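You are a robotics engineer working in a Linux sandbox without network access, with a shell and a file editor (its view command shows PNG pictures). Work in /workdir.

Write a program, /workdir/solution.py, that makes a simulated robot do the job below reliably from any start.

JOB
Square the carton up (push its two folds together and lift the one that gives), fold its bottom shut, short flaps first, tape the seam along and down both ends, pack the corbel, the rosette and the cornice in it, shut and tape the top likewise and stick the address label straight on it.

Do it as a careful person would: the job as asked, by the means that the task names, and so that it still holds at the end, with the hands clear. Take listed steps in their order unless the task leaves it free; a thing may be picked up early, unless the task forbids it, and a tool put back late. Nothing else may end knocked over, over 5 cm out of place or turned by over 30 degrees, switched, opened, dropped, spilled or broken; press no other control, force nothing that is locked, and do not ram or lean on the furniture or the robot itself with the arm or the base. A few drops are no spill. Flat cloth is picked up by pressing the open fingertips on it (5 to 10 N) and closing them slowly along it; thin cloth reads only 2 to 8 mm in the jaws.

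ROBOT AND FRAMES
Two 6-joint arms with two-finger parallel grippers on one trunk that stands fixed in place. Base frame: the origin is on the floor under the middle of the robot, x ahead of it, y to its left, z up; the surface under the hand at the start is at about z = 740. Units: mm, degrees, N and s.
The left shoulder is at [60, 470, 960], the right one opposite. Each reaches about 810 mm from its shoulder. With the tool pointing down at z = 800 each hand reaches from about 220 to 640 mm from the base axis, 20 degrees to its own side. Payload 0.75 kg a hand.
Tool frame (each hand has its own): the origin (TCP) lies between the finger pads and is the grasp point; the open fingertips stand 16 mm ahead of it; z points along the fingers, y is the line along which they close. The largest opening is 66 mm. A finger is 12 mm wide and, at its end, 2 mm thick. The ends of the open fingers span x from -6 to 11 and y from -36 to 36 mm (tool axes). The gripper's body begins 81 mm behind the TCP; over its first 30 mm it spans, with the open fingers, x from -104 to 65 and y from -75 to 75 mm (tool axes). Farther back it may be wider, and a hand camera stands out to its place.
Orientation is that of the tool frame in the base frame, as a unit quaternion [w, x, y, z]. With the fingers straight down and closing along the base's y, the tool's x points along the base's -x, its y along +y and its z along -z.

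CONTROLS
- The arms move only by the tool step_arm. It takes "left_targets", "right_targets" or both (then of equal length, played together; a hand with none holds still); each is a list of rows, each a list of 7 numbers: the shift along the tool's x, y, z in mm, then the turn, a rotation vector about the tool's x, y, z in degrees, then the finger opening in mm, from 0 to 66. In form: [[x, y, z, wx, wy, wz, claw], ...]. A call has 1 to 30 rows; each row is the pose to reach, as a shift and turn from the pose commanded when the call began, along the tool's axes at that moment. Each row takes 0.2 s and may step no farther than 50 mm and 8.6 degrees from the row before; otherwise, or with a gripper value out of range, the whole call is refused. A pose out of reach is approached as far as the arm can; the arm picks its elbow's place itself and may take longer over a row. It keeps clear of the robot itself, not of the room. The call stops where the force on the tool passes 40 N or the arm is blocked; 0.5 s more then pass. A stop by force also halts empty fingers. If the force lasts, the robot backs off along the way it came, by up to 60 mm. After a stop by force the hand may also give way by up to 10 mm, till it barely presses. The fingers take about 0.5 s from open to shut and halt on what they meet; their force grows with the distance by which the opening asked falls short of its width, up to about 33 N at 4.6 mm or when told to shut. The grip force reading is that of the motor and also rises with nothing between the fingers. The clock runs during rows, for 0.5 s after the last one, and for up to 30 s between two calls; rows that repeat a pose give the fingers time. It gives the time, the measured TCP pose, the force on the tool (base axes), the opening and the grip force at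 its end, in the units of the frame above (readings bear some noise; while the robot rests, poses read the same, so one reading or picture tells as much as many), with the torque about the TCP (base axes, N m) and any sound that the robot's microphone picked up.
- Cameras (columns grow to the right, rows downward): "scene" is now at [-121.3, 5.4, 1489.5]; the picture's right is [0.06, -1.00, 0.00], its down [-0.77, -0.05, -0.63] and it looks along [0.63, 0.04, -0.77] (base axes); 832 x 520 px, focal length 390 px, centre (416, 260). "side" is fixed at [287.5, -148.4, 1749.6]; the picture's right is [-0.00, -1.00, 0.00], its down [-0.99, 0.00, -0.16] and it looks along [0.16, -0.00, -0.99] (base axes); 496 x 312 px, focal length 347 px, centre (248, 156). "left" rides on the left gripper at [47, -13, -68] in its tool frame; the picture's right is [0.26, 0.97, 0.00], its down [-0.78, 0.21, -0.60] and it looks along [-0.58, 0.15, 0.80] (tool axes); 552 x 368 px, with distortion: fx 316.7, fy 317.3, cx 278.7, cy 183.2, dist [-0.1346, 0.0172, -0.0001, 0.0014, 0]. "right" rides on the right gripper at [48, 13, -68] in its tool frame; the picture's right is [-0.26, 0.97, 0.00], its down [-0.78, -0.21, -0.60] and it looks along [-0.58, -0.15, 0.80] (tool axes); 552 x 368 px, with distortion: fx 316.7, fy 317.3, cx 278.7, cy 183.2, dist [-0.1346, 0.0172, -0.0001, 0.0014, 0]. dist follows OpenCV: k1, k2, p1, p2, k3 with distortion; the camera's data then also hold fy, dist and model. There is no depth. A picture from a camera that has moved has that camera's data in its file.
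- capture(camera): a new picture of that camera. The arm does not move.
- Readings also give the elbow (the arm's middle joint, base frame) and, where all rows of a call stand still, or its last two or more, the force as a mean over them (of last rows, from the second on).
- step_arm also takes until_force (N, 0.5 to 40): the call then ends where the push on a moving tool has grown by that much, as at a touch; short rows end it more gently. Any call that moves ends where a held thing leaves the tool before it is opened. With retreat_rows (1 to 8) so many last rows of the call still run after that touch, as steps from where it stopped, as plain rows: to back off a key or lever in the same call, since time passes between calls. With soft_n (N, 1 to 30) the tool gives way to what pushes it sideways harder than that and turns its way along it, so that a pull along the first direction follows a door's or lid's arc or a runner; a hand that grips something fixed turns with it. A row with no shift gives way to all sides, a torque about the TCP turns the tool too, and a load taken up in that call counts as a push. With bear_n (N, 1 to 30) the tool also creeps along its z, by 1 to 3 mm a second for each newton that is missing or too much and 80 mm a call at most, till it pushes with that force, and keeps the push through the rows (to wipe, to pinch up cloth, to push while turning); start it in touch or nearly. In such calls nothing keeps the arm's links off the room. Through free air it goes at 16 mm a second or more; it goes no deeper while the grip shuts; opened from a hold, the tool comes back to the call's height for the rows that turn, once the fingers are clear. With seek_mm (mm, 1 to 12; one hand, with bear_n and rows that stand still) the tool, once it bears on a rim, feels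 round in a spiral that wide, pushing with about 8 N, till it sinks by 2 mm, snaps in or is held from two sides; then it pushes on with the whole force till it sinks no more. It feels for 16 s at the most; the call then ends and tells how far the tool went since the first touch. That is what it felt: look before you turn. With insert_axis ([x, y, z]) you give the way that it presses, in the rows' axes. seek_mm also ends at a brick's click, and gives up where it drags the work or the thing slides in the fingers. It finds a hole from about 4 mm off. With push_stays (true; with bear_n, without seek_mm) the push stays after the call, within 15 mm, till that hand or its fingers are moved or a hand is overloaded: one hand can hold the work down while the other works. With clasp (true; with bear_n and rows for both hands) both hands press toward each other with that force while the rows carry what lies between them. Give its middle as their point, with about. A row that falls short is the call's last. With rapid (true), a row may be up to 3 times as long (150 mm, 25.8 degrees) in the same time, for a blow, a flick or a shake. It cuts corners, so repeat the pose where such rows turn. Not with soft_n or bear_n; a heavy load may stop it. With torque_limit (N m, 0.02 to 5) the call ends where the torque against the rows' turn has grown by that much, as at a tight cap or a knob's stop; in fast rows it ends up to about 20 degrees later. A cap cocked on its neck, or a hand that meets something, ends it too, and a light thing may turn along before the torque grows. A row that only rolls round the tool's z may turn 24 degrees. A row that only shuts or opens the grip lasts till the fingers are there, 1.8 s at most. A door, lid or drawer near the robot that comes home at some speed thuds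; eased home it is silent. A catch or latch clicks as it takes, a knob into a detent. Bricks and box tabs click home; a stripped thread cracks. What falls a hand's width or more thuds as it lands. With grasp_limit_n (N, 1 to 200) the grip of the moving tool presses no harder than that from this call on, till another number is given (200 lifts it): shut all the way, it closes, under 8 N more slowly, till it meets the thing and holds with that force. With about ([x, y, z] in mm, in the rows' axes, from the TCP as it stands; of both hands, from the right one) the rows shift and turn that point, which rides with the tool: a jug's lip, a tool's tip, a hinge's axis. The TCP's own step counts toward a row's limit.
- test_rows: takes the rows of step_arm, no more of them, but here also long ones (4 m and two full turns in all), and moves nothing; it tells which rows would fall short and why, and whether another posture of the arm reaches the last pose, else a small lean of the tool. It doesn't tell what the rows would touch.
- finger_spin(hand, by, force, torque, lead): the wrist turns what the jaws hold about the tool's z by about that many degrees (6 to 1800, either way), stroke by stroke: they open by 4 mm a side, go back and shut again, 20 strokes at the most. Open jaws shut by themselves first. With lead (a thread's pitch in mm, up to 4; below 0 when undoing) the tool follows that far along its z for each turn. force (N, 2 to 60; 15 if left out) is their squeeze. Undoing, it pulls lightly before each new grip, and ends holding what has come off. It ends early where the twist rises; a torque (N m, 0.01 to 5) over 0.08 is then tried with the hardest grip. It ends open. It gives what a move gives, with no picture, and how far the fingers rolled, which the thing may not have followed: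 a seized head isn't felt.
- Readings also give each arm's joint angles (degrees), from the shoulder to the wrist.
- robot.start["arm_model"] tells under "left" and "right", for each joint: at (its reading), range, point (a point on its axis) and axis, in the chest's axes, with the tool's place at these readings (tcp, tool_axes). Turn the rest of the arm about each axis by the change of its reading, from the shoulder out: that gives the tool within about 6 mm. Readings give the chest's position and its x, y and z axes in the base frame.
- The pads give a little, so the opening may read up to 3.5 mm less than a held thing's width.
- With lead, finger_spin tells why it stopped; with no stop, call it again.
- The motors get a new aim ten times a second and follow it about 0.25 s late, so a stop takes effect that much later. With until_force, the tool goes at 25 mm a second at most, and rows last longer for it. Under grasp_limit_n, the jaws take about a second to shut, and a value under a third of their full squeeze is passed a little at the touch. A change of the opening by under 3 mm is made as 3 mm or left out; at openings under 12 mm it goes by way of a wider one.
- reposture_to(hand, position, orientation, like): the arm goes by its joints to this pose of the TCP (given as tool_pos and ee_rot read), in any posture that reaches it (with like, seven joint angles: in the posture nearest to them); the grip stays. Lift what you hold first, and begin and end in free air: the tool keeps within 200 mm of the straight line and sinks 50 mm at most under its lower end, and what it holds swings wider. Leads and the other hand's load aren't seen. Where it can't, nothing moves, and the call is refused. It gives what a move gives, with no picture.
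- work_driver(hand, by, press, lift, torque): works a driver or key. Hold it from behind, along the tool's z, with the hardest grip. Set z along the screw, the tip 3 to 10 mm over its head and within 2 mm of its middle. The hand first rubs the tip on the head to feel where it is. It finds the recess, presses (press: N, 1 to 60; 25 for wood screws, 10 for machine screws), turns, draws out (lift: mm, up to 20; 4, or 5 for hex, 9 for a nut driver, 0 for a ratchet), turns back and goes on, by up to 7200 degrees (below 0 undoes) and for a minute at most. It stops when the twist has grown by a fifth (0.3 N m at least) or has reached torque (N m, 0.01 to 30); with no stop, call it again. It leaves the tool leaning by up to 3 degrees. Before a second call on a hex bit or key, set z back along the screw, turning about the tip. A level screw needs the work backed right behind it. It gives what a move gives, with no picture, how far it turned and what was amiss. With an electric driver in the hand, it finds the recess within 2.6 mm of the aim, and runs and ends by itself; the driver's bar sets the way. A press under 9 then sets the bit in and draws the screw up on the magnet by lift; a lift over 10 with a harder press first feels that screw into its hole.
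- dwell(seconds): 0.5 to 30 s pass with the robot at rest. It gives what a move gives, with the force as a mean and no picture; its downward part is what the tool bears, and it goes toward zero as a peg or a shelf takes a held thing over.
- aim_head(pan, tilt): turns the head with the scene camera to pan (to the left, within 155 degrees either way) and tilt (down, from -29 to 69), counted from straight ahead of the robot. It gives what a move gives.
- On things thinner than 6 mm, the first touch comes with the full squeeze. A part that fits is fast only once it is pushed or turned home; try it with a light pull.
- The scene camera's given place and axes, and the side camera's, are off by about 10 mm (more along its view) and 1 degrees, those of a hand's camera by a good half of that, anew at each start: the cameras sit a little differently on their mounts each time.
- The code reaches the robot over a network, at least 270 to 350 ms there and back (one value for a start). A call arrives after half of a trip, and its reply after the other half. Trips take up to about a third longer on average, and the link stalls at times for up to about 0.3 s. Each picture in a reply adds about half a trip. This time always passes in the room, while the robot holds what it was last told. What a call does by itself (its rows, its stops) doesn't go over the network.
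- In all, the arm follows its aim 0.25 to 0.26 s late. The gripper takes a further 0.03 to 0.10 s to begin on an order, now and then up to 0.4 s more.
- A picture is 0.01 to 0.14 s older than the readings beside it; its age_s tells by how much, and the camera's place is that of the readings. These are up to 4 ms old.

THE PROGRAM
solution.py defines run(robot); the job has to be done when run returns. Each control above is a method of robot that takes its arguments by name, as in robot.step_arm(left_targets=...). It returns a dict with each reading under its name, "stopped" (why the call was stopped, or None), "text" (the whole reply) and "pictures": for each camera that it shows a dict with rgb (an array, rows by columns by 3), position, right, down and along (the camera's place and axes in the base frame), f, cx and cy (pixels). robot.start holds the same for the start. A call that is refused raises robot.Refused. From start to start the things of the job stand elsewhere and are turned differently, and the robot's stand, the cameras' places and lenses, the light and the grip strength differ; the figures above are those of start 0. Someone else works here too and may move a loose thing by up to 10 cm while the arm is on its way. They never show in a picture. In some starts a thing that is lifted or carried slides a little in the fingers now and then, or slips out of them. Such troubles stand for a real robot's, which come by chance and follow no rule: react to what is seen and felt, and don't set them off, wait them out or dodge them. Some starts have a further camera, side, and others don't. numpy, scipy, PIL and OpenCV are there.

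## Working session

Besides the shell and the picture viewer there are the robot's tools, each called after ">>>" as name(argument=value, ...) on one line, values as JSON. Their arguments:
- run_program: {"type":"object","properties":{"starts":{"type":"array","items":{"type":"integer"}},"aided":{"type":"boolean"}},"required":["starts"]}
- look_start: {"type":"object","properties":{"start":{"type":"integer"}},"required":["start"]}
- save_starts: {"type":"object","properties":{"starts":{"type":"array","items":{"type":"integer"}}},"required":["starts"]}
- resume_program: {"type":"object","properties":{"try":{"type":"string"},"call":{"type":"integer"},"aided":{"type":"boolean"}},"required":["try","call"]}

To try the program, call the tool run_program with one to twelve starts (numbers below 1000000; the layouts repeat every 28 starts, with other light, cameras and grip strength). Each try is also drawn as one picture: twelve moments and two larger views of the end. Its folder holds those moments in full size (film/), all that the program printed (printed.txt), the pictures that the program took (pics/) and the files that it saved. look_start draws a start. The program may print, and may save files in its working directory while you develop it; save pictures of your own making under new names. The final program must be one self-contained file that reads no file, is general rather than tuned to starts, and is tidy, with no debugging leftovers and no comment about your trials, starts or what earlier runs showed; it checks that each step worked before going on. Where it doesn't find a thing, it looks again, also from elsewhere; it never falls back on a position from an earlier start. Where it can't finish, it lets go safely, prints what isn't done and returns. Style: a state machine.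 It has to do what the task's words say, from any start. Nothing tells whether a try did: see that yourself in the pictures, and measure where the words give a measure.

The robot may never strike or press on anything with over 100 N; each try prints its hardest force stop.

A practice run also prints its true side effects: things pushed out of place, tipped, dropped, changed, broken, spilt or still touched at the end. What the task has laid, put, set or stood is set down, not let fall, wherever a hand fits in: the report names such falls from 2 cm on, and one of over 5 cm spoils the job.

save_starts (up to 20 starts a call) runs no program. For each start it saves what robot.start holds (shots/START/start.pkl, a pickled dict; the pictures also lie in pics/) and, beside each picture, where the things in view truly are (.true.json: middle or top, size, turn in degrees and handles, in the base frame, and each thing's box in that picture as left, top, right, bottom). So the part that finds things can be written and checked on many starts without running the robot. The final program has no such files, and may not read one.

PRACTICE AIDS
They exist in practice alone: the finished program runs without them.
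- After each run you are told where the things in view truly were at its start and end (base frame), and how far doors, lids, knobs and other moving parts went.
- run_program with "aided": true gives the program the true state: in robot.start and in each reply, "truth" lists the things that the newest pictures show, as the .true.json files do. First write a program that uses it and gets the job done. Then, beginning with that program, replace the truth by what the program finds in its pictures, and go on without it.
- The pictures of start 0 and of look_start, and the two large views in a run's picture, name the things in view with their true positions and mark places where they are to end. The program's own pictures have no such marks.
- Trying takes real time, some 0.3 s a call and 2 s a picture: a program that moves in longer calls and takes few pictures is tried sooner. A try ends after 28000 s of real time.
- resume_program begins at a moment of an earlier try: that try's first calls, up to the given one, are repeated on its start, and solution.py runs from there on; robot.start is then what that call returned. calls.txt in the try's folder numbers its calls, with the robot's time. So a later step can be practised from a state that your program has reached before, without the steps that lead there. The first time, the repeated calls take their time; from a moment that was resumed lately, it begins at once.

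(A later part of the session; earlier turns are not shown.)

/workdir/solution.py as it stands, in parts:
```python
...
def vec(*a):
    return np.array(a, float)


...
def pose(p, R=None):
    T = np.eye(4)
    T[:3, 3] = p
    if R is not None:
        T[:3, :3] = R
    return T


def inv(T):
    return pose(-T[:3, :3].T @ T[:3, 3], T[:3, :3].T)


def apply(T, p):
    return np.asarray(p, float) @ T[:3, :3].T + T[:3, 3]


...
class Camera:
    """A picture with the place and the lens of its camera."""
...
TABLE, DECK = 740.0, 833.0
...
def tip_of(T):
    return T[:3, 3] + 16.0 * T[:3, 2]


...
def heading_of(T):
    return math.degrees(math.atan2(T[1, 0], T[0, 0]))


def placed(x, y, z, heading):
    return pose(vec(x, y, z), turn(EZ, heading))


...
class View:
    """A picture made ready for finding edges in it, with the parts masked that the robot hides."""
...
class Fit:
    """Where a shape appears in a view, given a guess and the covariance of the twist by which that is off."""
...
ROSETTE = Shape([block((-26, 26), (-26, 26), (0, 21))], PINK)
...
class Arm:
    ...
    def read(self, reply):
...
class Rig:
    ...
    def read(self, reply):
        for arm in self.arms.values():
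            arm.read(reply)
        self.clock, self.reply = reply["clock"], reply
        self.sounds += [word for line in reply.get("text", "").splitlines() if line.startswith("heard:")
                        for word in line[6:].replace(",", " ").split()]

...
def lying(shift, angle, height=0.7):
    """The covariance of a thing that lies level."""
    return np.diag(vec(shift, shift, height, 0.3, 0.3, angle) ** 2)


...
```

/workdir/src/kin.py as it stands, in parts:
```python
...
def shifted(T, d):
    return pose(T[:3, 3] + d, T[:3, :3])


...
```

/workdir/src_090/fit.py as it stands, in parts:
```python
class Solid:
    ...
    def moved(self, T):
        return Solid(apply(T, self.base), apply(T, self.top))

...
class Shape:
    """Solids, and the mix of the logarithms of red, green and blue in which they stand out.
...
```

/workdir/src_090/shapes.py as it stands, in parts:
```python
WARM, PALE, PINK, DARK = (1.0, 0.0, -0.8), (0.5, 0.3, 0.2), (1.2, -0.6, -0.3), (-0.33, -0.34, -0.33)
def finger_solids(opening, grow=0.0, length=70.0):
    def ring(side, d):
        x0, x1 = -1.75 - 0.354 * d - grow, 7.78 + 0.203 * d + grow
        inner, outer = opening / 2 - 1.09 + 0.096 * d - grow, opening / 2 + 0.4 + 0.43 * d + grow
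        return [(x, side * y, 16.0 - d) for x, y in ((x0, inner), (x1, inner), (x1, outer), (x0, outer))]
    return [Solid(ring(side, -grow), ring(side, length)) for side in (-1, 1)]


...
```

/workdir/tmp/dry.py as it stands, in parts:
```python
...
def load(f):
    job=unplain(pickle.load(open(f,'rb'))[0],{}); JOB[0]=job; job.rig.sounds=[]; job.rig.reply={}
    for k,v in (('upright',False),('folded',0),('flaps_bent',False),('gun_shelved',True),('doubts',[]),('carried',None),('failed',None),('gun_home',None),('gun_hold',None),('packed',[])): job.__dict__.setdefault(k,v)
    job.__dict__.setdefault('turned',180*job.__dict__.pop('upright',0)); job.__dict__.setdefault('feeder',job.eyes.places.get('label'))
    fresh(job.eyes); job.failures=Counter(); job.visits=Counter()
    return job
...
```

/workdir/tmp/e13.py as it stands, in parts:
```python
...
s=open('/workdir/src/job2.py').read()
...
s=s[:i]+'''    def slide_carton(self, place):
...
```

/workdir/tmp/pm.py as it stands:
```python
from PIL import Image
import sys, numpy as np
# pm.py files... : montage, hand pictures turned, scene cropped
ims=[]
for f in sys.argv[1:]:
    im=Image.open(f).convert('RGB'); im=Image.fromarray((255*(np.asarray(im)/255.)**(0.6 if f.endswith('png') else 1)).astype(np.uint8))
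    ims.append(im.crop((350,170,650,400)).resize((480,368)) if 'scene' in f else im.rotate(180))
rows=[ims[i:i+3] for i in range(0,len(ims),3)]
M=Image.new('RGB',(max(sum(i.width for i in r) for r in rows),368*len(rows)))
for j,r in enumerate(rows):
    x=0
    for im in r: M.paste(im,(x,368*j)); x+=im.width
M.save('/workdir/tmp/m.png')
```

```bash
cd /workdir; rm -rf src_091; cp -r src src_091; cp solution.py tmp/sol_091.py; ls runs/091_start1021 runs/091_start1021/film; head -3 runs/091_start1021/calls.txt | cut -c1-300; awk '{print}' runs/091_start1021/calls.txt | sed -n '545,575p' | cut -c1-200; ls runs/091_start1021/pics | tail -40 | grep png | tr '\n' ' '
```

```text
runs/091_start1021:
calls.txt
film
film.png
pics
printed.txt
solution.py

runs/091_start1021/film:
00_0s.png
01_70s.png
02_194s.png
03_327s.png
04_502s.png
05_572s.png
06_774s.png
07_837s.png
08_927s.png
09_1034s.png
10_1166s.png
11_1315s.png
1 3.5 s step_arm
2 3.8 s capture
3 8.5 s step_arm
545 1140.7 s step_arm
546 1141.9 s step_arm
547 1143.2 s step_arm
548 1144.4 s step_arm
549 1146.1 s step_arm
550 1147.3 s step_arm
551 1149.0 s step_arm
552 1150.7 s step_arm
553 1152.3 s step_arm
554 1153.6 s step_arm
555 1154.8 s step_arm
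556 1157.2 s step_arm
557 1161.5 s step_arm
558 1165.3 s step_arm
559 1165.7 s capture
560 1177.8 s step_arm
561 1182.0 s step_arm
562 1183.3 s step_arm
563 1184.6 s step_arm
564 1185.0 s capture
565 1187.0 s step_arm
566 1188.3 s step_arm
567 1188.7 s capture
568 1190.5 s step_arm
569 1191.8 s step_arm
570 1193.1 s step_arm
571 1194.3 s step_arm
572 1196.0 s step_arm
573 1197.2 s step_arm
574 1198.9 s step_arm
575 1200.6 s step_arm
505_right.png 516_scene.png 533_scene.png 539_right.png 550_scene.png 553_scene.png 556_right.png 559_right.png 569_scene.png 585_right.png 588_right.png 603_scene.png 608_right.png 611_right.png 626_scene.png 630_right.png 634_right.png 649_scene.png 654_right.png 657_right.png 
```

View /workdir/runs/091_start1016/film.png

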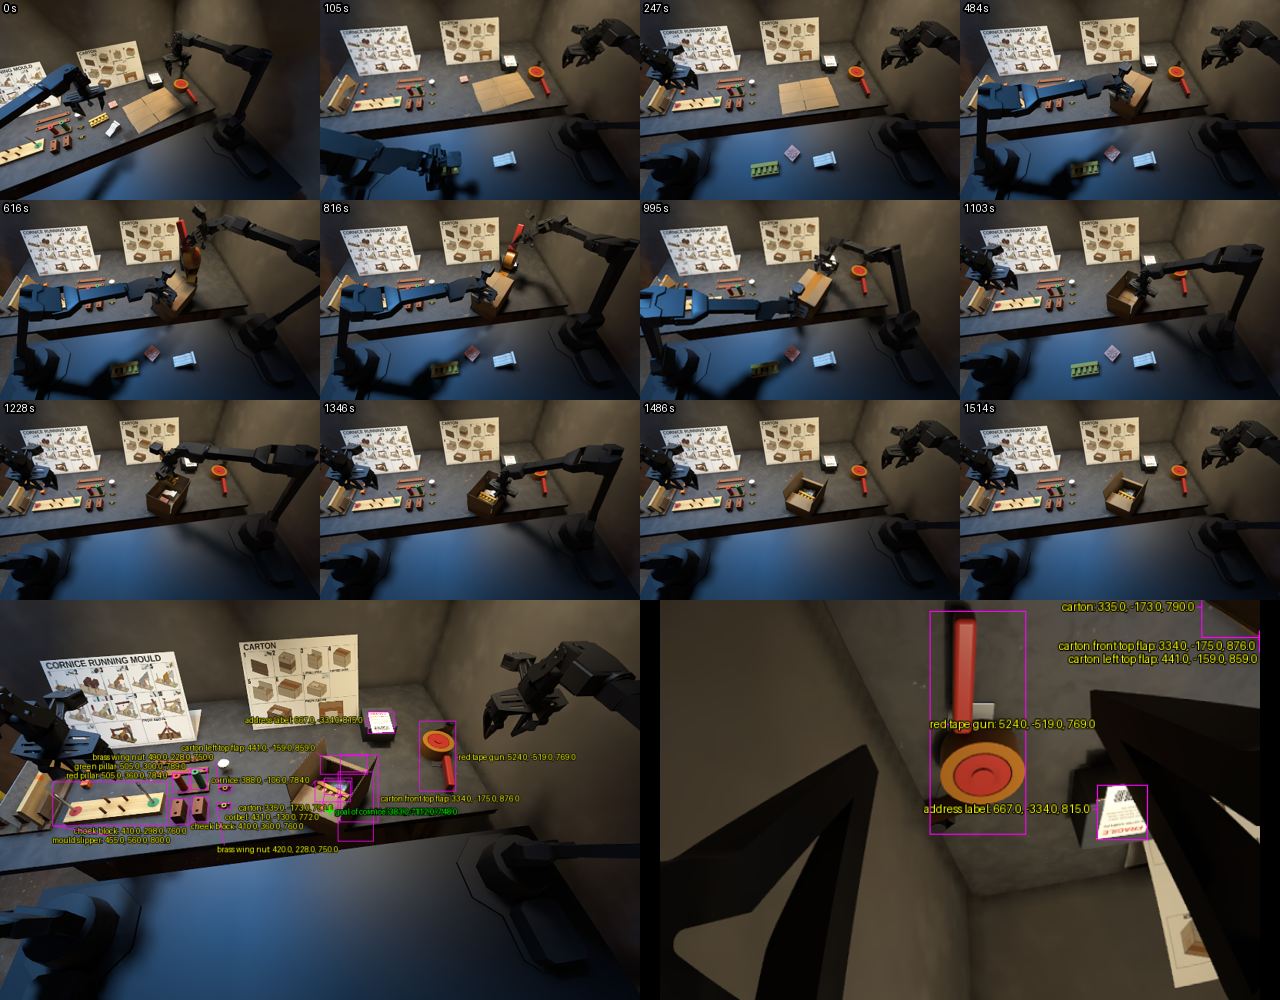

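```bash
cd /workdir; cat > tmp/pics.py <<'E'
import sys, glob, os
def table(d):
    caps=[(int(l.split()[0]), float(l.split()[1])) for l in open(d+'/calls.txt') if 'capture' in l]
    ps=sorted(p for p in glob.glob(d+'/pics/*.png') if not os.path.basename(p).startswith('000'))
    return caps, ps
if __name__=='__main__':
    d=glob.glob('/workdir/runs/'+sys.argv[1])[0]; a,b=map(float,sys.argv[2:4]); caps,ps=table(d)
    print(len(caps),len(ps))
    for (n,t),p in zip(caps,ps):
        if a<=t<=b: print(n,t,os.path.basename(p),end=' | ')
E
python3 tmp/pics.py 091_start1016 1240 1500; echo; python3 tmp/pics.py 091_start1021 1120 1320; echo; python3 tmp/pics.py 091_start1034 640 1040; echo; cat runs/091_start1016/pics/$(ls runs/091_start1016/pics | tail -2 | head -1)
```

```text
87 87
595 1252.6 638_right.png | 620 1299.4 664_scene.png | 627 1317.7 671_scene.png | 630 1331.2 674_right.png | 641 1346.4 685_scene.png | 654 1380.5 698_scene.png | 656 1393.4 700_right.png | 668 1409.5 712_scene.png | 696 1466.3 740_scene.png | 703 1485.5 747_scene.png | 706 1492.0 750_scene.png | 709 1498.7 753_scene.png | 
80 80
541 1135.1 585_right.png | 544 1138.7 588_right.png | 559 1165.7 603_scene.png | 564 1185.0 608_right.png | 567 1188.7 611_right.png | 582 1215.6 626_scene.png | 586 1234.8 630_right.png | 590 1239.8 634_right.png | 605 1266.7 649_scene.png | 610 1283.0 654_right.png | 613 1286.6 657_right.png | 
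70 70
330 676.9 371_scene.png | 332 680.6 373_scene.png | 334 684.5 375_scene.png | 336 688.1 377_scene.png | 338 692.0 379_right.png | 340 695.4 381_scene.png | 344 707.5 385_left.png | 371 749.6 413_scene.png | 373 754.3 415_right.png | 386 782.9 428_scene.png | 387 784.1 429_left.png | 396 798.6 438_scene.png | 414 833.6 456_scene.png | 429 881.0 472_right.png | 433 892.8 476_scene.png | 435 896.1 478_scene.png | 437 901.4 480_scene.png | 439 906.7 482_scene.png | 441 912.2 484_right.png | 444 920.9 487_right.png | 447 929.2 490_left.png | 450 937.5 493_left.png | 453 948.1 496_right.png | 456 958.5 500_left.png | 462 970.3 506_scene.png | 464 975.5 508_scene.png | 466 981.0 510_scene.png | 468 986.5 512_scene.png | 470 991.9 514_right.png | 473 1001.2 517_right.png | 475 1006.2 519_scene.png | 480 1022.9 524_scene.png | 483 1030.9 527_scene.png | 
{"position": [-124.5, -11.7, 1486.2], "right": [-0.1403, -0.9901, 0.0], "down": [-0.7901, 0.112, -0.6026], "along": [0.5966, -0.0846, -0.798], "f": 372.1, "cx": 416.0, "cy": 260.0, "age_s": 0.028}
```

```bash
cd /workdir/runs/091_start1016/pics; python3 /workdir/tmp/pm.py 664_scene.png 671_scene.png 685_scene.png 698_scene.png 712_scene.png 740_scene.png; cp /workdir/tmp/m.png /workdir/tmp/m1.png; cd ../../091_start1021/pics; python3 /workdir/tmp/pm.py 585_right.png 588_right.png 611_right.png; cp /workdir/tmp/m.png /workdir/tmp/m2.png; sed -n '596,621p' ../../091_start1016/calls.txt | awk '{printf "%s:%s ", $1,$2}'
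```

```text
596:1254.6 597:1256.6 598:1258.1 599:1264.5 600:1265.8 601:1266.8 602:1269.4 603:1271.5 604:1272.9 605:1274.4 606:1276.0 607:1279.5 608:1281.1 609:1283.2 610:1284.9 611:1286.6 612:1287.7 613:1289.0 614:1290.2 615:1291.5 616:1293.1 617:1294.1 618:1295.9 619:1299.0 620:1299.4 621:1301.4 
```

View /workdir/tmp/m1.png

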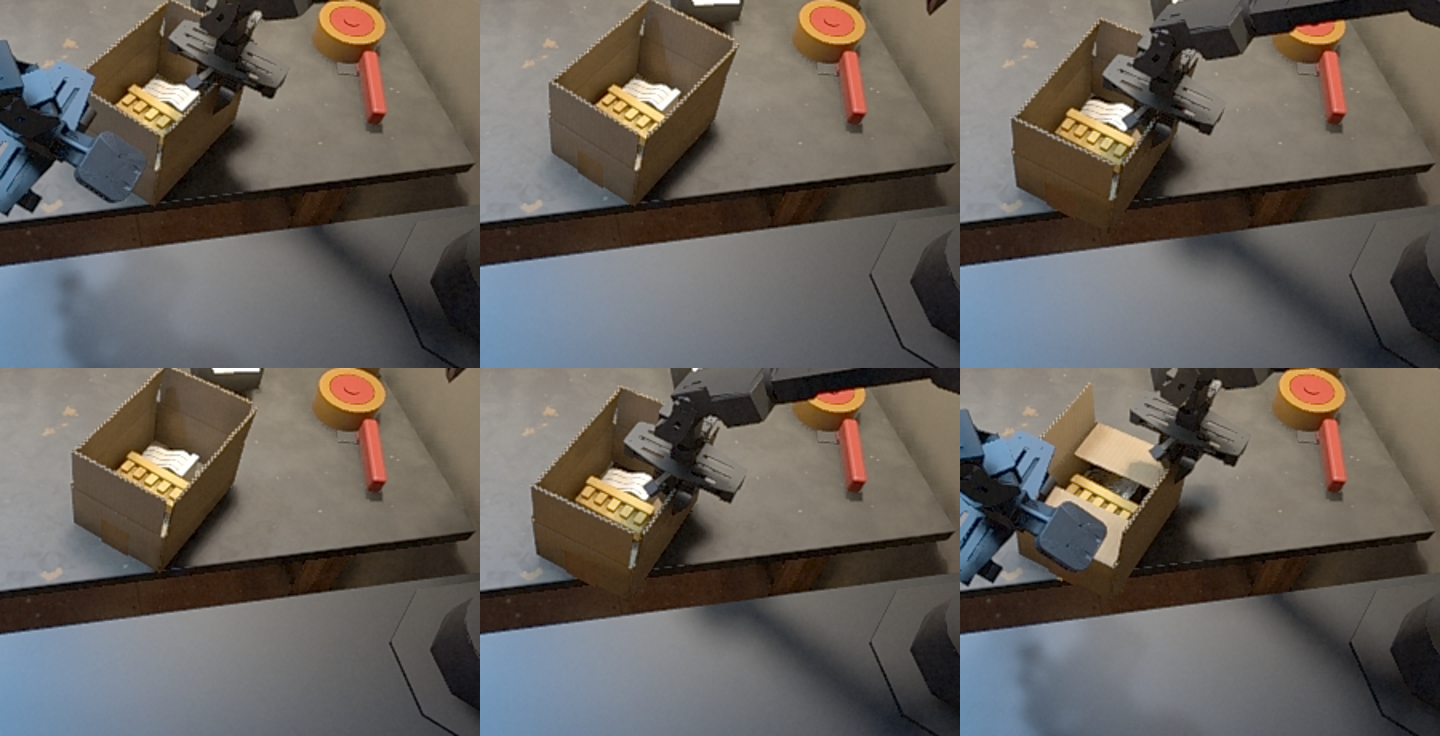

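View /workdir/tmp/m2.png

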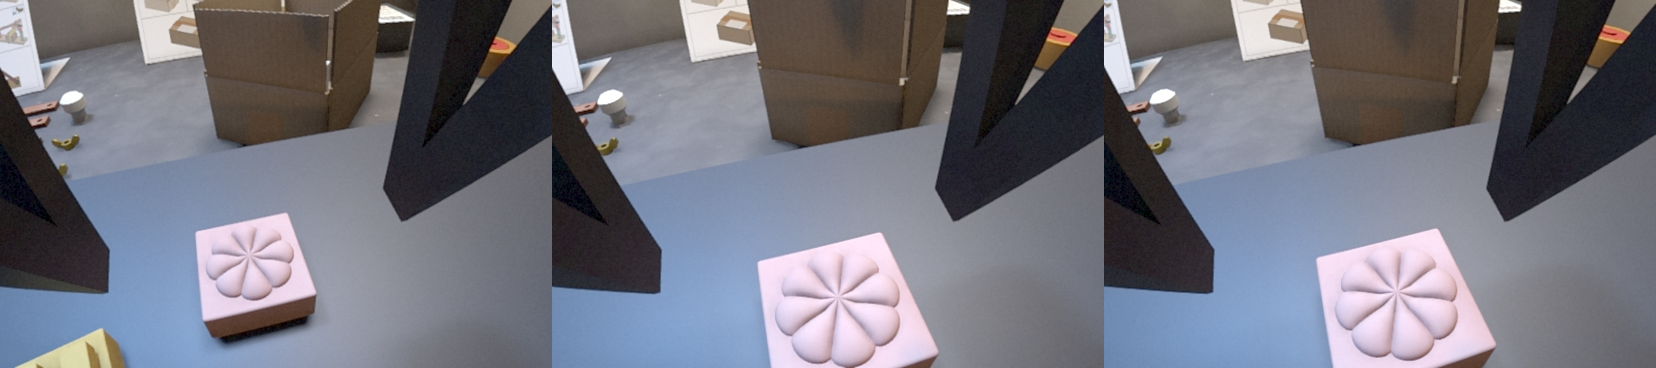

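```bash
cd /workdir; cat src/cam.py src/shapes.py; sed -n '/^class Frame/,/^def /p' src/*.py | head -40; grep -n -A8 "^def aim\|^def tip\|^def tip_of" src/kin.py src/space.py | cut -d- -f3- | head -50; grep -n "^DECK\|DECK =" src/*.py
```

```text
class Camera:
    """A picture with the place and the lens of its camera."""

    def __init__(self, shot):
        self.rgb = np.ascontiguousarray(shot["rgb"])
        axes = np.array([shot["right"], shot["down"], shot["along"]], float).T
        self.T = pose(shot["position"], Rotation.from_matrix(axes).as_matrix())
        self.f = vec(shot["f"], shot.get("fy", shot["f"]))
        self.c = vec(shot["cx"], shot["cy"])
        self.dist = np.array(shot.get("dist", np.zeros(5)), float)

    def project(self, points):
        p = apply(inv(self.T), points)
        n = p[..., :2] / np.maximum(p[..., 2:], 1e-3)
        k1, k2, p1, p2, k3 = self.dist
        x, y = n[..., 0], n[..., 1]
        r2 = np.minimum(x * x + y * y, 3.0)
        radial = 1 + r2 * (k1 + r2 * (k2 + r2 * k3))
        u = x * radial + 2 * p1 * x * y + p2 * (r2 + 2 * x * x)
        v = y * radial + p1 * (r2 + 2 * y * y) + 2 * p2 * x * y
        return np.stack([u, v], -1) * self.f + self.c - 0.5

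    def rays(self, pixels):
        K = np.array([[self.f[0], 0, self.c[0]], [0, self.f[1], self.c[1]], [0, 0, 1]])
        n = cv2.undistortPoints(np.asarray(pixels, float).reshape(-1, 1, 2) + 0.5, K, self.dist)[:, 0]
        return np.c_[n, np.ones(len(n))] @ self.T[:3, :3].T

    def sample(self, points, image=None):
        uv = self.project(points).astype(np.float32)
        return cv2.remap(self.rgb if image is None else image, uv[..., 0], uv[..., 1], cv2.INTER_LINEAR)


WARM, PALE, PINK, DARK = (1.0, 0.0, -0.8), (0.5, 0.3, 0.2), (1.2, -0.6, -0.3), (-0.33, -0.34, -0.33)


def finger_solids(opening, grow=0.0, length=70.0):
    def ring(side, d):
        x0, x1 = -1.75 - 0.354 * d - grow, 7.78 + 0.203 * d + grow
        inner, outer = opening / 2 - 1.09 + 0.096 * d - grow, opening / 2 + 0.4 + 0.43 * d + grow
        return [(x, side * y, 16.0 - d) for x, y in ((x0, inner), (x1, inner), (x1, outer), (x0, outer))]
    return [Solid(ring(side, -grow), ring(side, length)) for side in (-1, 1)]


def extruded(profile, y):
    return Solid(*[[(x, side, z) for x, z in profile] for side in y])


CORBEL = Shape([block((-42.5, -34), (-24, 24), (0, 50)),
                extruded([(-34, 0), (-5, 0), (-5, 37), (-17, 46.5), (-26, 46), (-34, 42)], (-21, 21)),
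                extruded([(-5, 0), (10, 0), (10, 28), (-5, 37)], (-21, 21)),
                extruded([(10, 0), (42.5, 0), (42.5, 19), (30, 24), (10, 28)], (-21, 21))], PALE, doubt=0.6)
CORNICE = Shape([block((-55, 55), (-22, 22), (0, 18.5)), block((-54.5, 54.5), (5, 22), (18.5, 34))]
                + [block((x - 6.5, x + 6.5), (-14.5, 5), (18.5, 29)) for x in range(-42, 43, 21)], WARM)
ROSETTE = Shape([block((-26, 26), (-26, 26), (0, 21))], PINK)
FLAT = Shape([block((-48, 48), (-30, 181.5), (0, 3)), block((-124, 124), (-27, 177), (0, 3)),
              block((-120, 120), (-177, -33), (0, 3)), block((-44, 44), (30, 181.5), (6, 9)),
              block((-120, 120), (33, 178), (6, 9)), block((-48, 48), (-180.5, 30), (7.5, 10.5)),
              block((-124, 124), (-177, 28), (7.5, 10.5))], WARM, 0.3)
LABEL = Shape([block((-38, 38), (-57, 57), (-0.3, 0))], PALE, 0.0)
FEEDER = block((-62, 62), (-36, 88), (-75, -2))
HANDLE = [(24, -16), (38, -16), (42, -12), (42, 12), (38, 16), (24, 16), (20, 12), (20, -12)]
GUN = Shape([drum(-104.5, 58, 54, (-24, 24), 24), Solid(*[[(x, y, z) for y, z in HANDLE] for x in (-296, -164)]),
             drum(0, 0, 12, (-24, 24), 10)], (1.0, -0.4, -0.6), 0.4, 0.3)
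ITEMS = {"corbel": CORBEL, "rosette": ROSETTE, "cornice": CORNICE}
ROBOT_DECK = block((-130, 190), (-700, 700), (790, DECK - 1))
UPRIGHT, SHUT = (0, 0, 0, 0), (90, 90, 90, 90)


def carton(upper, lower, skew=0.0, roll=0.0):
    """The opened carton about its middle, rolled about its length. For each end, the angles of its flaps at -s, +s, +n and -n."""
    solids = []
    for k, (heading, out, wide, high) in enumerate(((180, 105, 75, 44), (0, 105, 75, 44), (90, 75, 105, 48), (-90, 75, 105, 48))):
        wall = pose(out * vec(*cs(heading), 0), turn(EZ, heading))
        solids.append(block((-1.5, 1.5), (-wide - 1.5, wide + 1.5), (-high, high)).moved(wall))
        for end, angle in ((1, upper[k]), (-1, lower[k])):
            flap = block((-1.5, 1.5), (3 - wide, wide - 3), (0, 76 * end))
            solids.append(flap.moved(wall @ pose(end * high * EZ, turn(EY, -end * angle))))
    shear = np.eye(4)
    shear[:2, 1] = cs(skew)[::-1]
    return Shape([s.moved(pose(np.zeros(3), turn(EX, roll)) @ shear) for s in solids], WARM, 0.5, 0.3)


def arm_solids(arm, grow=7.0):
    joints = forward(arm.hand, arm.q)[1]
    boxes = (((-22, 22), (-75, 75), (-135, -81)), ((-105, 0), (-25, 25), (-149, -98)),
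             ((0, 65), (-28, 28), (-100, -59)), ((-35, 35), (-38, 38), (-233, -135)))
    hand = [block(*[(a - grow, b + grow) for a, b in box]) for box in boxes] + finger_solids(arm.opening, 0.6 * grow, 95.0)
    return [rod(joints[0] - 130 * EZ, joints[0], 63 + grow), rod(joints[0], joints[2], 68 + grow),
            rod(joints[2], joints[3], 48 + grow)] + [s.moved(arm.at) for s in hand]
class Frame:
    """Coordinates on a thing: s along its heading, n to the left of that, z up from a level on it."""

    def __init__(self, foot, level=0.0):
        self.heading = heading_of(foot)
        self.T = placed(*(foot[:3, 3] + level * EZ), self.heading)

    def point(self, s, n, z):
        return apply(self.T, vec(s, n, z))

    def local(self, point):
        return apply(inv(self.T), point)

    def vector(self, s, n, z):
        return self.T[:3, :3] @ vec(s, n, z)

    def tip(self, s, n, z, heading=0.0, lean=0.0, roll=0.0, tilt=0.0):
        """Fingertips at a point; a tilt tips the fingers to the left of their heading."""
        h = self.heading + heading
        return tip(self.point(s, n, z), turn(vec(*cs(h), 0), tilt) @ aim(h, lean, roll))


REST = {"left": tip((330, 400, 1030), aim(-10, 10)), "right": tip((330, -490, 1030), aim(0, 10))}


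def by_joints(arm, start, end):
src/kin.py:81:def aim(heading=0.0, lean=0.0, roll=0.0):
    """Tool axes: fingers lean from straight down toward the heading, then roll about themselves."""
    return turn(EZ, heading) @ turn(EY, -lean) @ DOWN @ turn(EZ, roll)


def from_quat(q):
    return Rotation.from_quat([q[1], q[2], q[3], q[0]]).as_matrix()



src/space.py:10:def tip(point, R):
    """The tool pose that has the middle between the fingertips at a point."""
    return pose(np.asarray(point, float) - 16.0 * R[:, 2], R)


src/space.py:15:def tip_of(T):
    return T[:3, 3] + 16.0 * T[:3, 2]


def raised(T, height):
    return shifted(T, height * EZ)


def heading_of(T):
src/shapes.py:35:ROBOT_DECK = block((-130, 190), (-700, 700), (790, DECK - 1))
src/space.py:3:TABLE, DECK = 740.0, 833.0
```

```bash
cd /workdir; cat > tmp/lib91.py <<'E'
import sys, json, glob, re
sys.path.insert(0,'/workdir/tmp')
exec(open('/workdir/solution.py').read())
from PIL import Image, ImageDraw
from pics import table
np.set_printoptions(precision=1, suppress=True, linewidth=200)
def cam_of(p):
    j=json.load(open(p[:-4]+'.json')); j['rgb']=np.asarray(Image.open(p).convert('RGB')); return Camera(j)
def states(d):
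    return [(float(m[1]), m[2]) for m in (re.match(r'\s*(\d+) s: (.*)', l) for l in open(d+'/printed.txt')) if m]
def pics_in(d,a,b):
    caps,ps=table(d); return [(n,t,p) for (n,t),p in zip(caps,ps) if a<=t<=b]
E
cat > tmp/x1.py <<'E'
exec(open('/workdir/tmp/lib91.py').read())
for d in sorted(glob.glob('/workdir/runs/091_*')):
    st=states(d); ks=[i for i,(t,s) in enumerate(st) if s=='pack']
    for i in ks[1:3]:
        ps=[x for x in pics_in(d,st[i][0],st[i+1][0]) if 'right' in x[2]][:2]
        if len(ps)<2: continue
        c=cam_of(ps[1][2]); v=View(c,[])
        best=max((Fit(v,ROSETTE,placed(55,0,DECK,h),lying(12,10,12)+np.diag([0,0,0,4,4,0]),[],1500) for h in (0,22,45,67)),key=lambda f:f.score)
        if best.quality>0.7:
            M=pose(vec(48,13,-68),np.c_[(-0.26,0.97,0),(-0.78,-0.21,-0.6),(-0.58,-0.15,0.8)]); tool=c.T@np.linalg.inv(M)
            print(d[-4:],ps[1][0],f'q{best.quality:.2f}',best.T[:3,3],round(heading_of(best.T)),'in tool',apply(np.linalg.inv(tool),best.T[:3,3]),'tip',tip_of(tool), 'dir',tool[:3,2]*100)
E
python3 tmp/x1.py
```

```text
1012 403 q0.89 [ 57.1   3.8 822.4] -1 in tool [13.1 -0.9 78.5] tip [ 57.6   4.1 886.3] dir [ -1.8  20.  -98. ]
1016 547 q0.93 [ 58.8  15.  827.7] 40 in tool [19.7  6.2 73.1] tip [ 56.3   5.  887.5] dir [ 17.6 -15.2 -97.3]
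1018 391 q0.94 [ 47.7  -6.8 828.8] -1 in tool [14.8 -3.  65.7] tip [ 52.2  -3.4 880.4] dir [ 20.1  -1.6 -97.9]
1021 544 q0.89 [ 59.3   7.2 845.8] 2 in tool [22.9  1.  64.5] tip [ 66.7   8.5 898.8] dir [ 29.8  -2.1 -95.4]
1021 567 q0.87 [ 59.6   7.2 846.2] 2 in tool [21.3 -1.9 65.6] tip [ 65.3  11.2 899.7] dir [ 29.3  -1.9 -95.6]
1023 395 q0.95 [ 55.5  -7.  821.5] 1 in tool [17.8  1.3 75.2] tip [ 60.8  -6.5 883.1] dir [ 20.4  -2.7 -97.9]
1024 430 q0.91 [ 67.8   6.  838.3] 2 in tool [21.6  0.1 59.5] tip [ 78.6   7.3 885.6] dir [ 23.4  -1.1 -97.2]
1026 431 q0.95 [ 59.7   9.6 829.2] 0 in tool [13.  -2.5 75.2] tip [ 60.7  10.  889.8] dir [ 19.7   3.5 -98. ]
1032 452 q0.96 [ 51.9 -17.1 828.8] -1 in tool [26.5  5.2 68.4] tip [ 56.   -0.6 885. ] dir [  2.3  17.9 -98.4]
1033 397 q0.80 [ 68.    2.4 829.7] 43 in tool [16.   4.1 70.2] tip [ 68.6   5.1 886.2] dir [ 24.6   9.3 -96.5]
1035 429 q0.93 [ 66.  -10.5 831.9] 57 in tool [20.3 -1.9 67.8] tip [ 73.2 -11.7 887. ] dir [ 19.9 -14.9 -96.9]
```

```bash
cd /workdir; cat > tmp/x2.py <<'E'
exec(open('/workdir/tmp/lib91.py').read())
M=pose(vec(48,13,-68),Rotation.from_matrix(np.c_[(-0.26,0.97,0),(-0.78,-0.21,-0.6),(-0.58,-0.15,0.8)]).as_matrix())
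for k,n in ((1012,403),(1018,391),(1021,544),(1024,430),(1033,397),(1035,429)):
    d=f'/workdir/runs/091_start{k}'; L=[l.split() for l in open(d+'/calls.txt')]; t=[float(l[1]) for l in L]
    print(k,' '.join(f'{t[i]-t[i-1]:.1f}' for i in range(n,n+10)))
    p=[x for x in pics_in(d,0,1e9) if x[0]==n][0][2]
    for src in (d+'/pics/000_right.png',p):
        c=cam_of(src); c.T=M.copy(); eye=pose(M[:3,3])
        fit=Fit(View(c),Shape([s.moved(inv(eye)) for s in finger_solids(66.1)],DARK,0.0),eye,np.diag(vec(5,4,6,0.4,0.4,0.4)**2))
        mount=shifted(eye@inv(fit.T)@c.T,vec(1.7,0.8,-4.4)); print('    q%.2f'%fit.quality,mount[:3,3]-M[:3,3],'f',c.f,end='')
    c=cam_of(p); c.T=c.T@inv(M)@mount; v=View(c,[])
    best=max((Fit(v,ROSETTE,placed(55,0,DECK,h),lying(12,10,12)+np.diag([0,0,0,9,9,0]),[],1500) for h in (0,22,45,67)),key=lambda f:f.score)
    print('\n    foot',best.T[:3,3],'up',100*best.T[:3,2],'in tool',apply(mount@inv(c.T),best.T[:3,3]))
E
python3 tmp/x2.py
```

```text
1012 1.7 1.2 1.3 1.6 1.9 1.4 4.3 0.3 2.8 1.2
    q0.93 [  3.9   4.1 -14.4] f [316.7 317.3]    q0.87 [ 2.4  0.6 -8.7] f [316.7 317.3]
    foot [ 56.    0.3 830.7] up [  1.7  -0.9 100. ] in tool [14.9 -0.1 69.9]
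1018 1.6 1.3 1.3 1.2 1.7 1.3 1.9 1.6 4.2 1.3
    q0.97 [ 1.4  3.4 -3.1] f [316.7 317.3]    q0.94 [ 1.4  3.5 -3.2] f [316.7 317.3]
    foot [ 44.6  -3.  831. ] up [ -0.2   0.1 100. ] in tool [17.4  0.4 63. ]
1021 2.0 1.2 1.3 1.2 1.7 1.2 1.7 1.7 1.6 1.3
    q0.44 [-3.6  2.5 -2.9] f [316.7 317.3]    q0.39 [-3.5  2.8 -3.4] f [316.7 317.3]
    foot [ 61.3  10.4 849.8] up [-9.   3.4 99.5] in tool [19.5  3.6 61.3]
1024 1.8 1.3 1.3 1.3 1.7 1.2 1.3 2.0 1.5 4.3
    q0.96 [-1.6 -0.2  5.4] f [316.7 317.3]    q0.94 [-1.7  0.   5.8] f [316.7 317.3]
    foot [ 71.1   5.6 833.2] up [ -2.3   1.7 100. ] in tool [19.6 -0.6 65.3]
1033 1.8 1.2 1.3 1.2 1.6 1.3 1.4 1.5 4.3 1.3
    q0.96 [ 2.1 -3.2 -5.8] f [316.7 317.3]    q0.94 [ 2.1 -3.  -5.7] f [316.7 317.3]
    foot [ 67.4  -2.1 834.8] up [-7.2  6.5 99.5] in tool [18.2  0.3 64.8]
1035 1.8 1.2 1.6 1.4 1.4 4.8 1.2 1.2 0.3 2.5
    q0.97 [-1.4  1.3 -3.3] f [316.7 317.3]    q0.93 [-1.2  1.4 -3.6] f [316.7 317.3]
    foot [ 66.6  -9.7 835.6] up [-1.2  3.4 99.9] in tool [19.2 -1.3 64.3]
```

```bash
cd /workdir/runs/091_start1034/pics; python3 /workdir/tmp/pm.py 371_scene.png 413_scene.png 428_scene.png 438_scene.png 456_scene.png 476_scene.png; sed -n '310,330p;396,430p' ../calls.txt | awk '{printf "%s:%s%s ", $1,$2,($4=="capture"?"c":"")}'
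```

```text
310:619.2 311:620.4 312:620.7c 313:623.6 314:625.4 315:626.8 316:628.4 317:630.4 318:636.7 319:639.1 320:643.3 321:647.1 322:653.3 323:658.9 324:663.9 325:665.1 326:666.5 327:671.4 328:675.3 329:676.6 330:676.9c 396:798.6c 397:802.1 398:804.2 399:806.2 400:808.2 401:811.3 402:813.8 403:815.4 404:817.5 405:819.1 406:820.9 407:823.3 408:824.9 409:826.2 410:828.5 411:829.7 412:831.2 413:833.3 414:833.6c 415:836.6 416:839.1 417:840.3 418:842.8 419:845.1 420:850.7 421:857.2 422:862.7 423:867.9 424:869.1 425:872.1 426:876.3 427:879.0 428:880.6 429:881.0c 430:886.6 
```

View /workdir/runs/091_start1034/film.png

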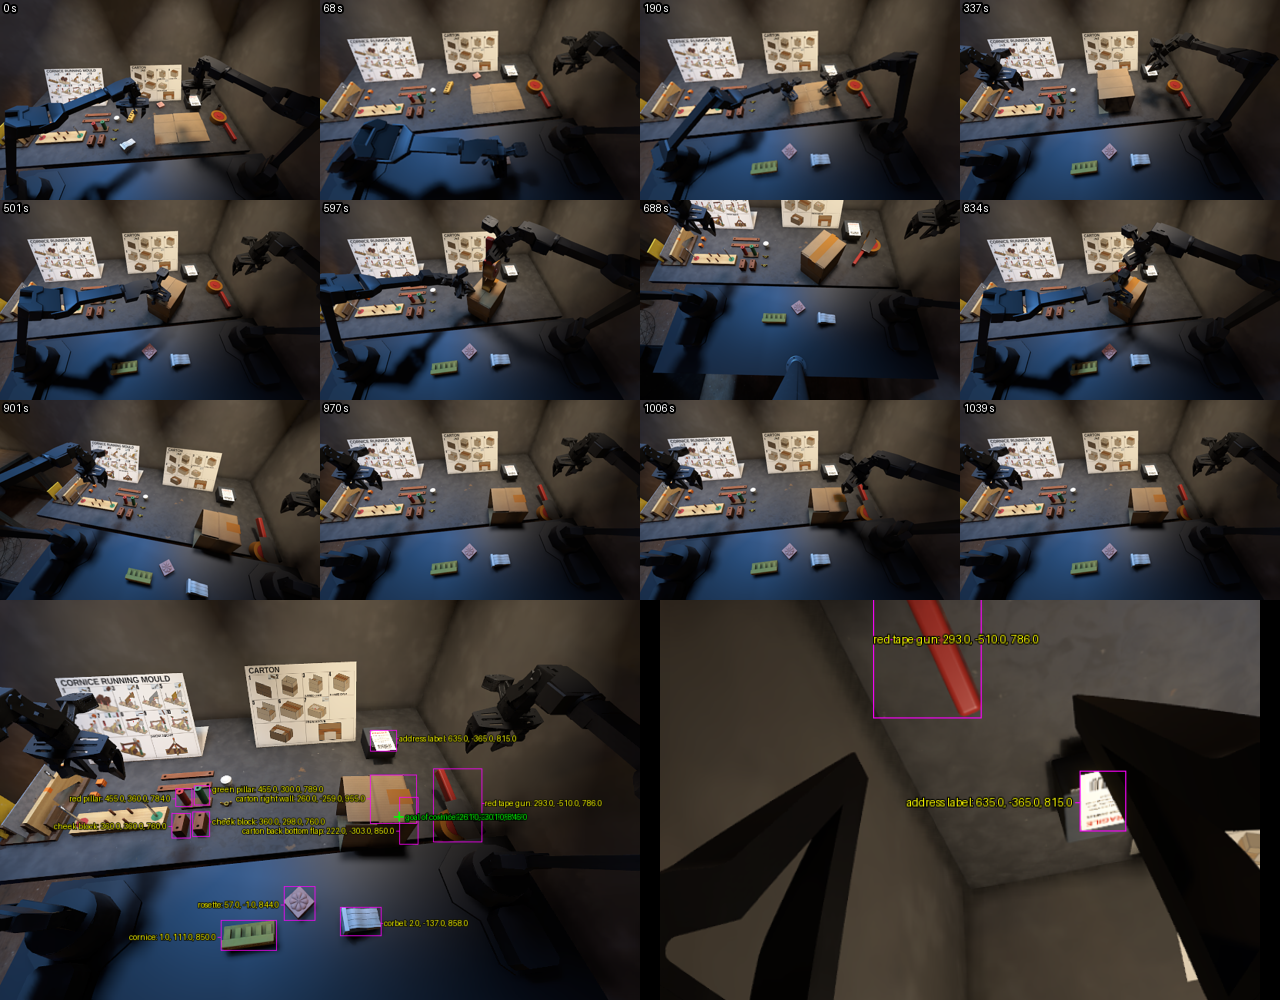

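```bash
cd /workdir; grep -n "TROUBLE\|left the tool" runs/087_start42/log.txt | head -5 | cut -c1-220; n=$(grep TROUBLE runs/087_start42/log.txt | head -1 | cut -d' ' -f2); awk -v n=$n '$1>n-28 && $1<n+1' runs/087_start42/trace.txt | cut -c1-150; echo; grep -H "STOP.*left the tool" runs/08[1-7]*/log.txt | grep -E "tape|gun|take:|park|pack" | cut -c1-220 | head -20; cat src/ways.py
```

```text
67:   STOP 168 ['stopped in row 2 (left hand): the held thing left the tool; the commanded pose is now the measu'] crease_first:1808 crease:1797
99:   STOP 307 ['stopped in row 21 (right hand): the held thing left the tool; the commanded pose is now the mea'] tape:2060 put_gun_back:2067
101:TROUBLE 310 tape Trouble('a move was stopped (stopped in row 21 (right hand): the held thing left the tool)') tape:2060 put_gun_back:2067 transit:1246 go:808 move_logged:2593 move:758
105:TROUBLE 341 recover Trouble('a move was stopped (stopped in row 18 (right hand): the arm was blocked)') recover:2403 find:1360 vantages:1352 view_from:1342 transit:1246 go:808 move_logged:2593 move:758
109:TROUBLE 370 recover Trouble('a move was stopped (stopped in row 17 (right hand): the arm was blocked (upper arm on something outside))') recover:2403 find:1360 vantages:1352 view_from:1342 transit:1246 go:808 move_lo
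284 feel:1981 roll:1966  r w(-58 0 14) e(-2 -1 -1) P(0 0 -6) F(-3 5 7) o22  
285 lay:1999 roll:1966  r w(-92 1 14) e(4 -1 -1) P(0 0 -6) F(4 -4 3) o22 rip 
287 to_edge:2024 roll:1966  r w(-100 1 14) e(3 -1 -1) P(0 0 -6) F(4 -5 2) o22  
288 to_edge:2024 roll:1966  r w(-108 1 14) e(4 -1 -1) P(0 0 -6) F(5 -4 4) o22  
289 to_edge:2024 roll:1966  r w(-116 1 14) e(-14 -6 -13) P(0 0 -6) F(1 -1 -2) o22  
290 tape:2049 hover:1971  r w(-138 0 -15) e(-7 -1 -5) P(0 0 0) F(8 -7 -3) o22  
293 tape:2049 hover:1971 settled r w(-138 0 -15) e(2 -1 0) P(0 0 0) F(-2 1 -11) o22  
295 tape:2051 roll:1966  r w(-131 0 -15) e(-2 1 -1) P(0 0 0) F(-2 0 -11) o22  
296 feel:1981 roll:1966  r w(-121 0 -15) e(2 -2 -2) P(3 0 0) F(-13 8 -8) o22 rip 
297 feel:1981 roll:1966  r w(-121 1 -15) e(4 -3 -2) P(6 0 0) F(-13 7 -8) o22 rip 
298 feel:1981 roll:1966  r w(-121 1 -15) e(4 -3 -2) P(6 0 0) F(-14 8 -7) o23  
299 feel:1981 roll:1966  r w(-121 1 -15) e(3 -3 -2) P(6 0 0) F(-14 8 -8) o23  
300 lay:1999 roll:1966  r w(-121 2 -51) e(3 -1 1) P(6 0 0) F(-5 -1 0) o24  
301 tape:2056 roll:1966  r w(-140 2 93) e(3 0 8) P(0 0 0) F(-2 3 -9) o22 snap 
302 tape:2058  l w(-85 141 78) e(0 -1 0) P(0 0 0) F(12 0 -2) o0  
304 tape:2059 rest:1336  l w(-355 401 118) e(-2 1 -3) P(0 0 0) F(6 3 2) o66  

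runs/085_start31/log.txt:   STOP 47 ['stopped in row 3 (left hand): the held thing left the tool; the commanded pose is now the measu'] clear_table:1503 fetch:1493 take:1404
runs/087_start42/log.txt:   STOP 307 ['stopped in row 21 (right hand): the held thing left the tool; the commanded pose is now the mea'] tape:2060 put_gun_back:2067


REST = {"left": tip((330, 400, 1030), aim(-10, 10)), "right": tip((330, -490, 1030), aim(0, 10))}


def by_joints(arm, start, end):
    """The path on which the joints turn evenly from one posture to another."""
    n = math.ceil(np.abs((end - start) * vec(2, 2, 1.5, 1, 1, 1)).max() / 5.01 + 1e-6)
    return [arm.pose_at(start + (end - start) * s) for s in np.linspace(0, 1, n + 1)[1:]]


def around(hand, A, B):
    """The two level paths round the shoulder on which the tool turns about the vertical, and little else."""
    S, M = shoulder(hand), B[:3, :3] @ A[:3, :3].T
    yaw = math.degrees(math.atan2(M[1, 0] - M[0, 1], M[0, 0] + M[1, 1]))
    rest = rotvec(turn(EZ, -yaw) @ M)
    ends = [vec(np.hypot(*(T[:2, 3] - S[:2])), bearing(hand, T[:3, 3]), T[2, 3]) for T in (A, B)]
    for yaw in (yaw, yaw - math.copysign(360, yaw)):
        path, steps = [], max(gap(A, B)[0] / 28, abs(yaw) / 5.8, np.linalg.norm(rest) / 5.8, 1)
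        for u in np.linspace(0, 1, math.ceil(steps) + 1)[1:]:
            r, a, z = ends[0] * (1 - u) + ends[1] * u
            path.append(pose(vec(*(S[:2] + r * vec(*cs(a))), z), turn(EZ, yaw * u) @ from_rotvec(rest * u) @ A[:3, :3]))
        yield path


def stretch(arm, T):
    """How far the wrist is from the shoulder."""
    T = nudged(T, -arm.bias)
    return np.linalg.norm(T[:3, 3] - HAND * T[:3, 2] - shoulder(arm.hand))


def elbow_room(hand, q):
    """How much farther the elbow may go outward before it comes near a side wall."""
    return 590 - abs(forward(hand, q)[1][2][1])


def at_ease(arm, T, spare=6.0):
    """Whether the arm reaches T with its wrist bent down and with so many degrees to spare."""
    if stretch(arm, T) > 602 - 2 * spare:
        return False
    q = arm.joints(T)
    return margin(q) > spare and q[4] > 10 + 1.3 * spare and elbow_room(arm.hand, q) > 20


def easiest(arm, point):
    """The fingertips at a point, leaning away from the shoulder no more than the arm's length asks."""
    for lean in range(12, 50):
        T = tip(point, aim(bearing(arm.hand, point), lean))
        if stretch(arm, T) < 575 + 0.3 * lean:
            return T
    raise Trouble(f"the {arm.hand} hand cannot reach {np.round(point)}")


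def lifted(arm, T, height):
    """A pose raised, and drawn toward the shoulder where the arm would else be too short."""
    T = raised(T, height)
    wrist = T[:3, 3] - HAND * T[:3, 2] - shoulder(arm.hand)
    over = math.hypot(*wrist[:2]) - math.sqrt(max(580 ** 2 - wrist[2] ** 2, 1))
    return shifted(T, -max(over, 0) * unit(wrist * (1, 1, 0))) if height > 0 else T


class Ways:
    """Takes a hand through free air, round the room, the things that the eyes know of and the other arm."""

    def __init__(self, rig, eyes):
        self.rig, self.eyes, self.edge, self.back = rig, eyes, 190.0, 655.0

    def obstacles(self, hand, but=None):
        room = [block((self.edge, 1100), (-800, 1100), (500, TABLE)), block((-200, -90), (-70, 70), (800, 1600)),
                block((self.back, 1100), (-320, 1100), (TABLE, TABLE + 340)), block((-200, 1100), (-900, -700), (0, 2000)),
                block((self.edge + 90, 1100), (270, 1100), (TABLE, TABLE + 70))]
        return room + self.eyes.blockers(but) + (arm_solids(self.rig.other(hand), 0.0) if hand else [])

    def room(self, hand, poses, opening, solids, fingers=True):
        """The distance of the hand and what it holds from the solids at each pose."""
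        points = np.vstack([BODY, fingers_at(opening), self.rig.arms[hand].cargo]) if fingers else BODY
        return clearance(np.array([apply(T, points) for T in poses]), solids)

    def routes(self, arm, T, end):
        """Paths from where the arm is to the posture end at T, the low ones first."""
        hand, heights = arm.hand, [tip_of(P)[2] for P in (arm.want, T)]
        level = max(heights) - np.array(heights)
        uneven = sorted(itertools.product((0, 60, 130), repeat=2), key=sum)
        for lifts in [level, level + 45, uneven[0], level + 90, level + 150, level + 220] + uneven[1:]:
            A, B = (lifted(arm, P, lift) for P, lift in zip((arm.want, T), lifts))
            up, down = dense([arm.want, A], 28), dense([T, B], 28)
            (m0, rise), (m1, fall) = arm.follow(up, arm.q_want), arm.follow(down, end)
            if min(m0, m1) > 0:
                for path in around(hand, A, B):
                    least, angles = arm.follow(path, rise[-1])
                    if least > 2 and np.abs(angles[-1] - fall[-1]).max() < 1:
                        yield up + path + down[-2::-1] + [T]
                yield up + by_joints(arm, rise[-1], fall[-1]) + down[-2::-1] + [T]

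    def plan(self, arm, T, opening):
        """The lowest way to T that is free; None if there is none."""
        hand, solids, best, way = arm.hand, self.obstacles(arm.hand), -29.0, None
        for path in self.routes(arm, T, arm.joints(T)):
            path = [arm.want] + path
            elbow = [elbow_room(hand, q) + 15 for q in arm.follow(path[1:], arm.q_want)[1]]
            room = np.minimum(self.room(hand, path, opening, solids), np.resize(elbow, len(path)))
            run = np.cumsum([0] + [np.dot(gap(A, B), (1, 2)) for A, B in zip(path, path[1:])])
            spare = (room - np.minimum(32, np.minimum(room[0] + 0.15 * run, room[-1] + 0.15 * (run[-1] - run)))).min()
            if spare > best + 3:
                best, way = spare, path[1:]
            if best > -8:
                break
        return way

    def transit(self, hand, T, grip=None, speed=170.0, within=1.5):
        """Goes to T; if there is no free way straight there, by way of the hand's resting place."""
        arm = self.rig.arms[hand]
        self.eyes.relax(hand)
        if margin(arm.joints(T)) < 0:
            raise Trouble(f"the {hand} hand cannot reach {np.round(tip_of(T))}")
        grip = arm.grip if grip is None else grip
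        way = self.plan(arm, T, max(arm.opening, grip))
        if way is None and min(gap(REST[hand], P)[0] for P in (T, arm.want)) > 30:
            self.transit(hand, REST[hand], within=8)
            way = self.plan(arm, T, max(arm.opening, grip))
        if way is None:
            raise Trouble(f"there is no free way for the {hand} hand")
        self.rig.go(**{hand: way}, speed=speed, within=within, grips={hand: max(grip, arm.grip)})
        arm.grip = grip
```

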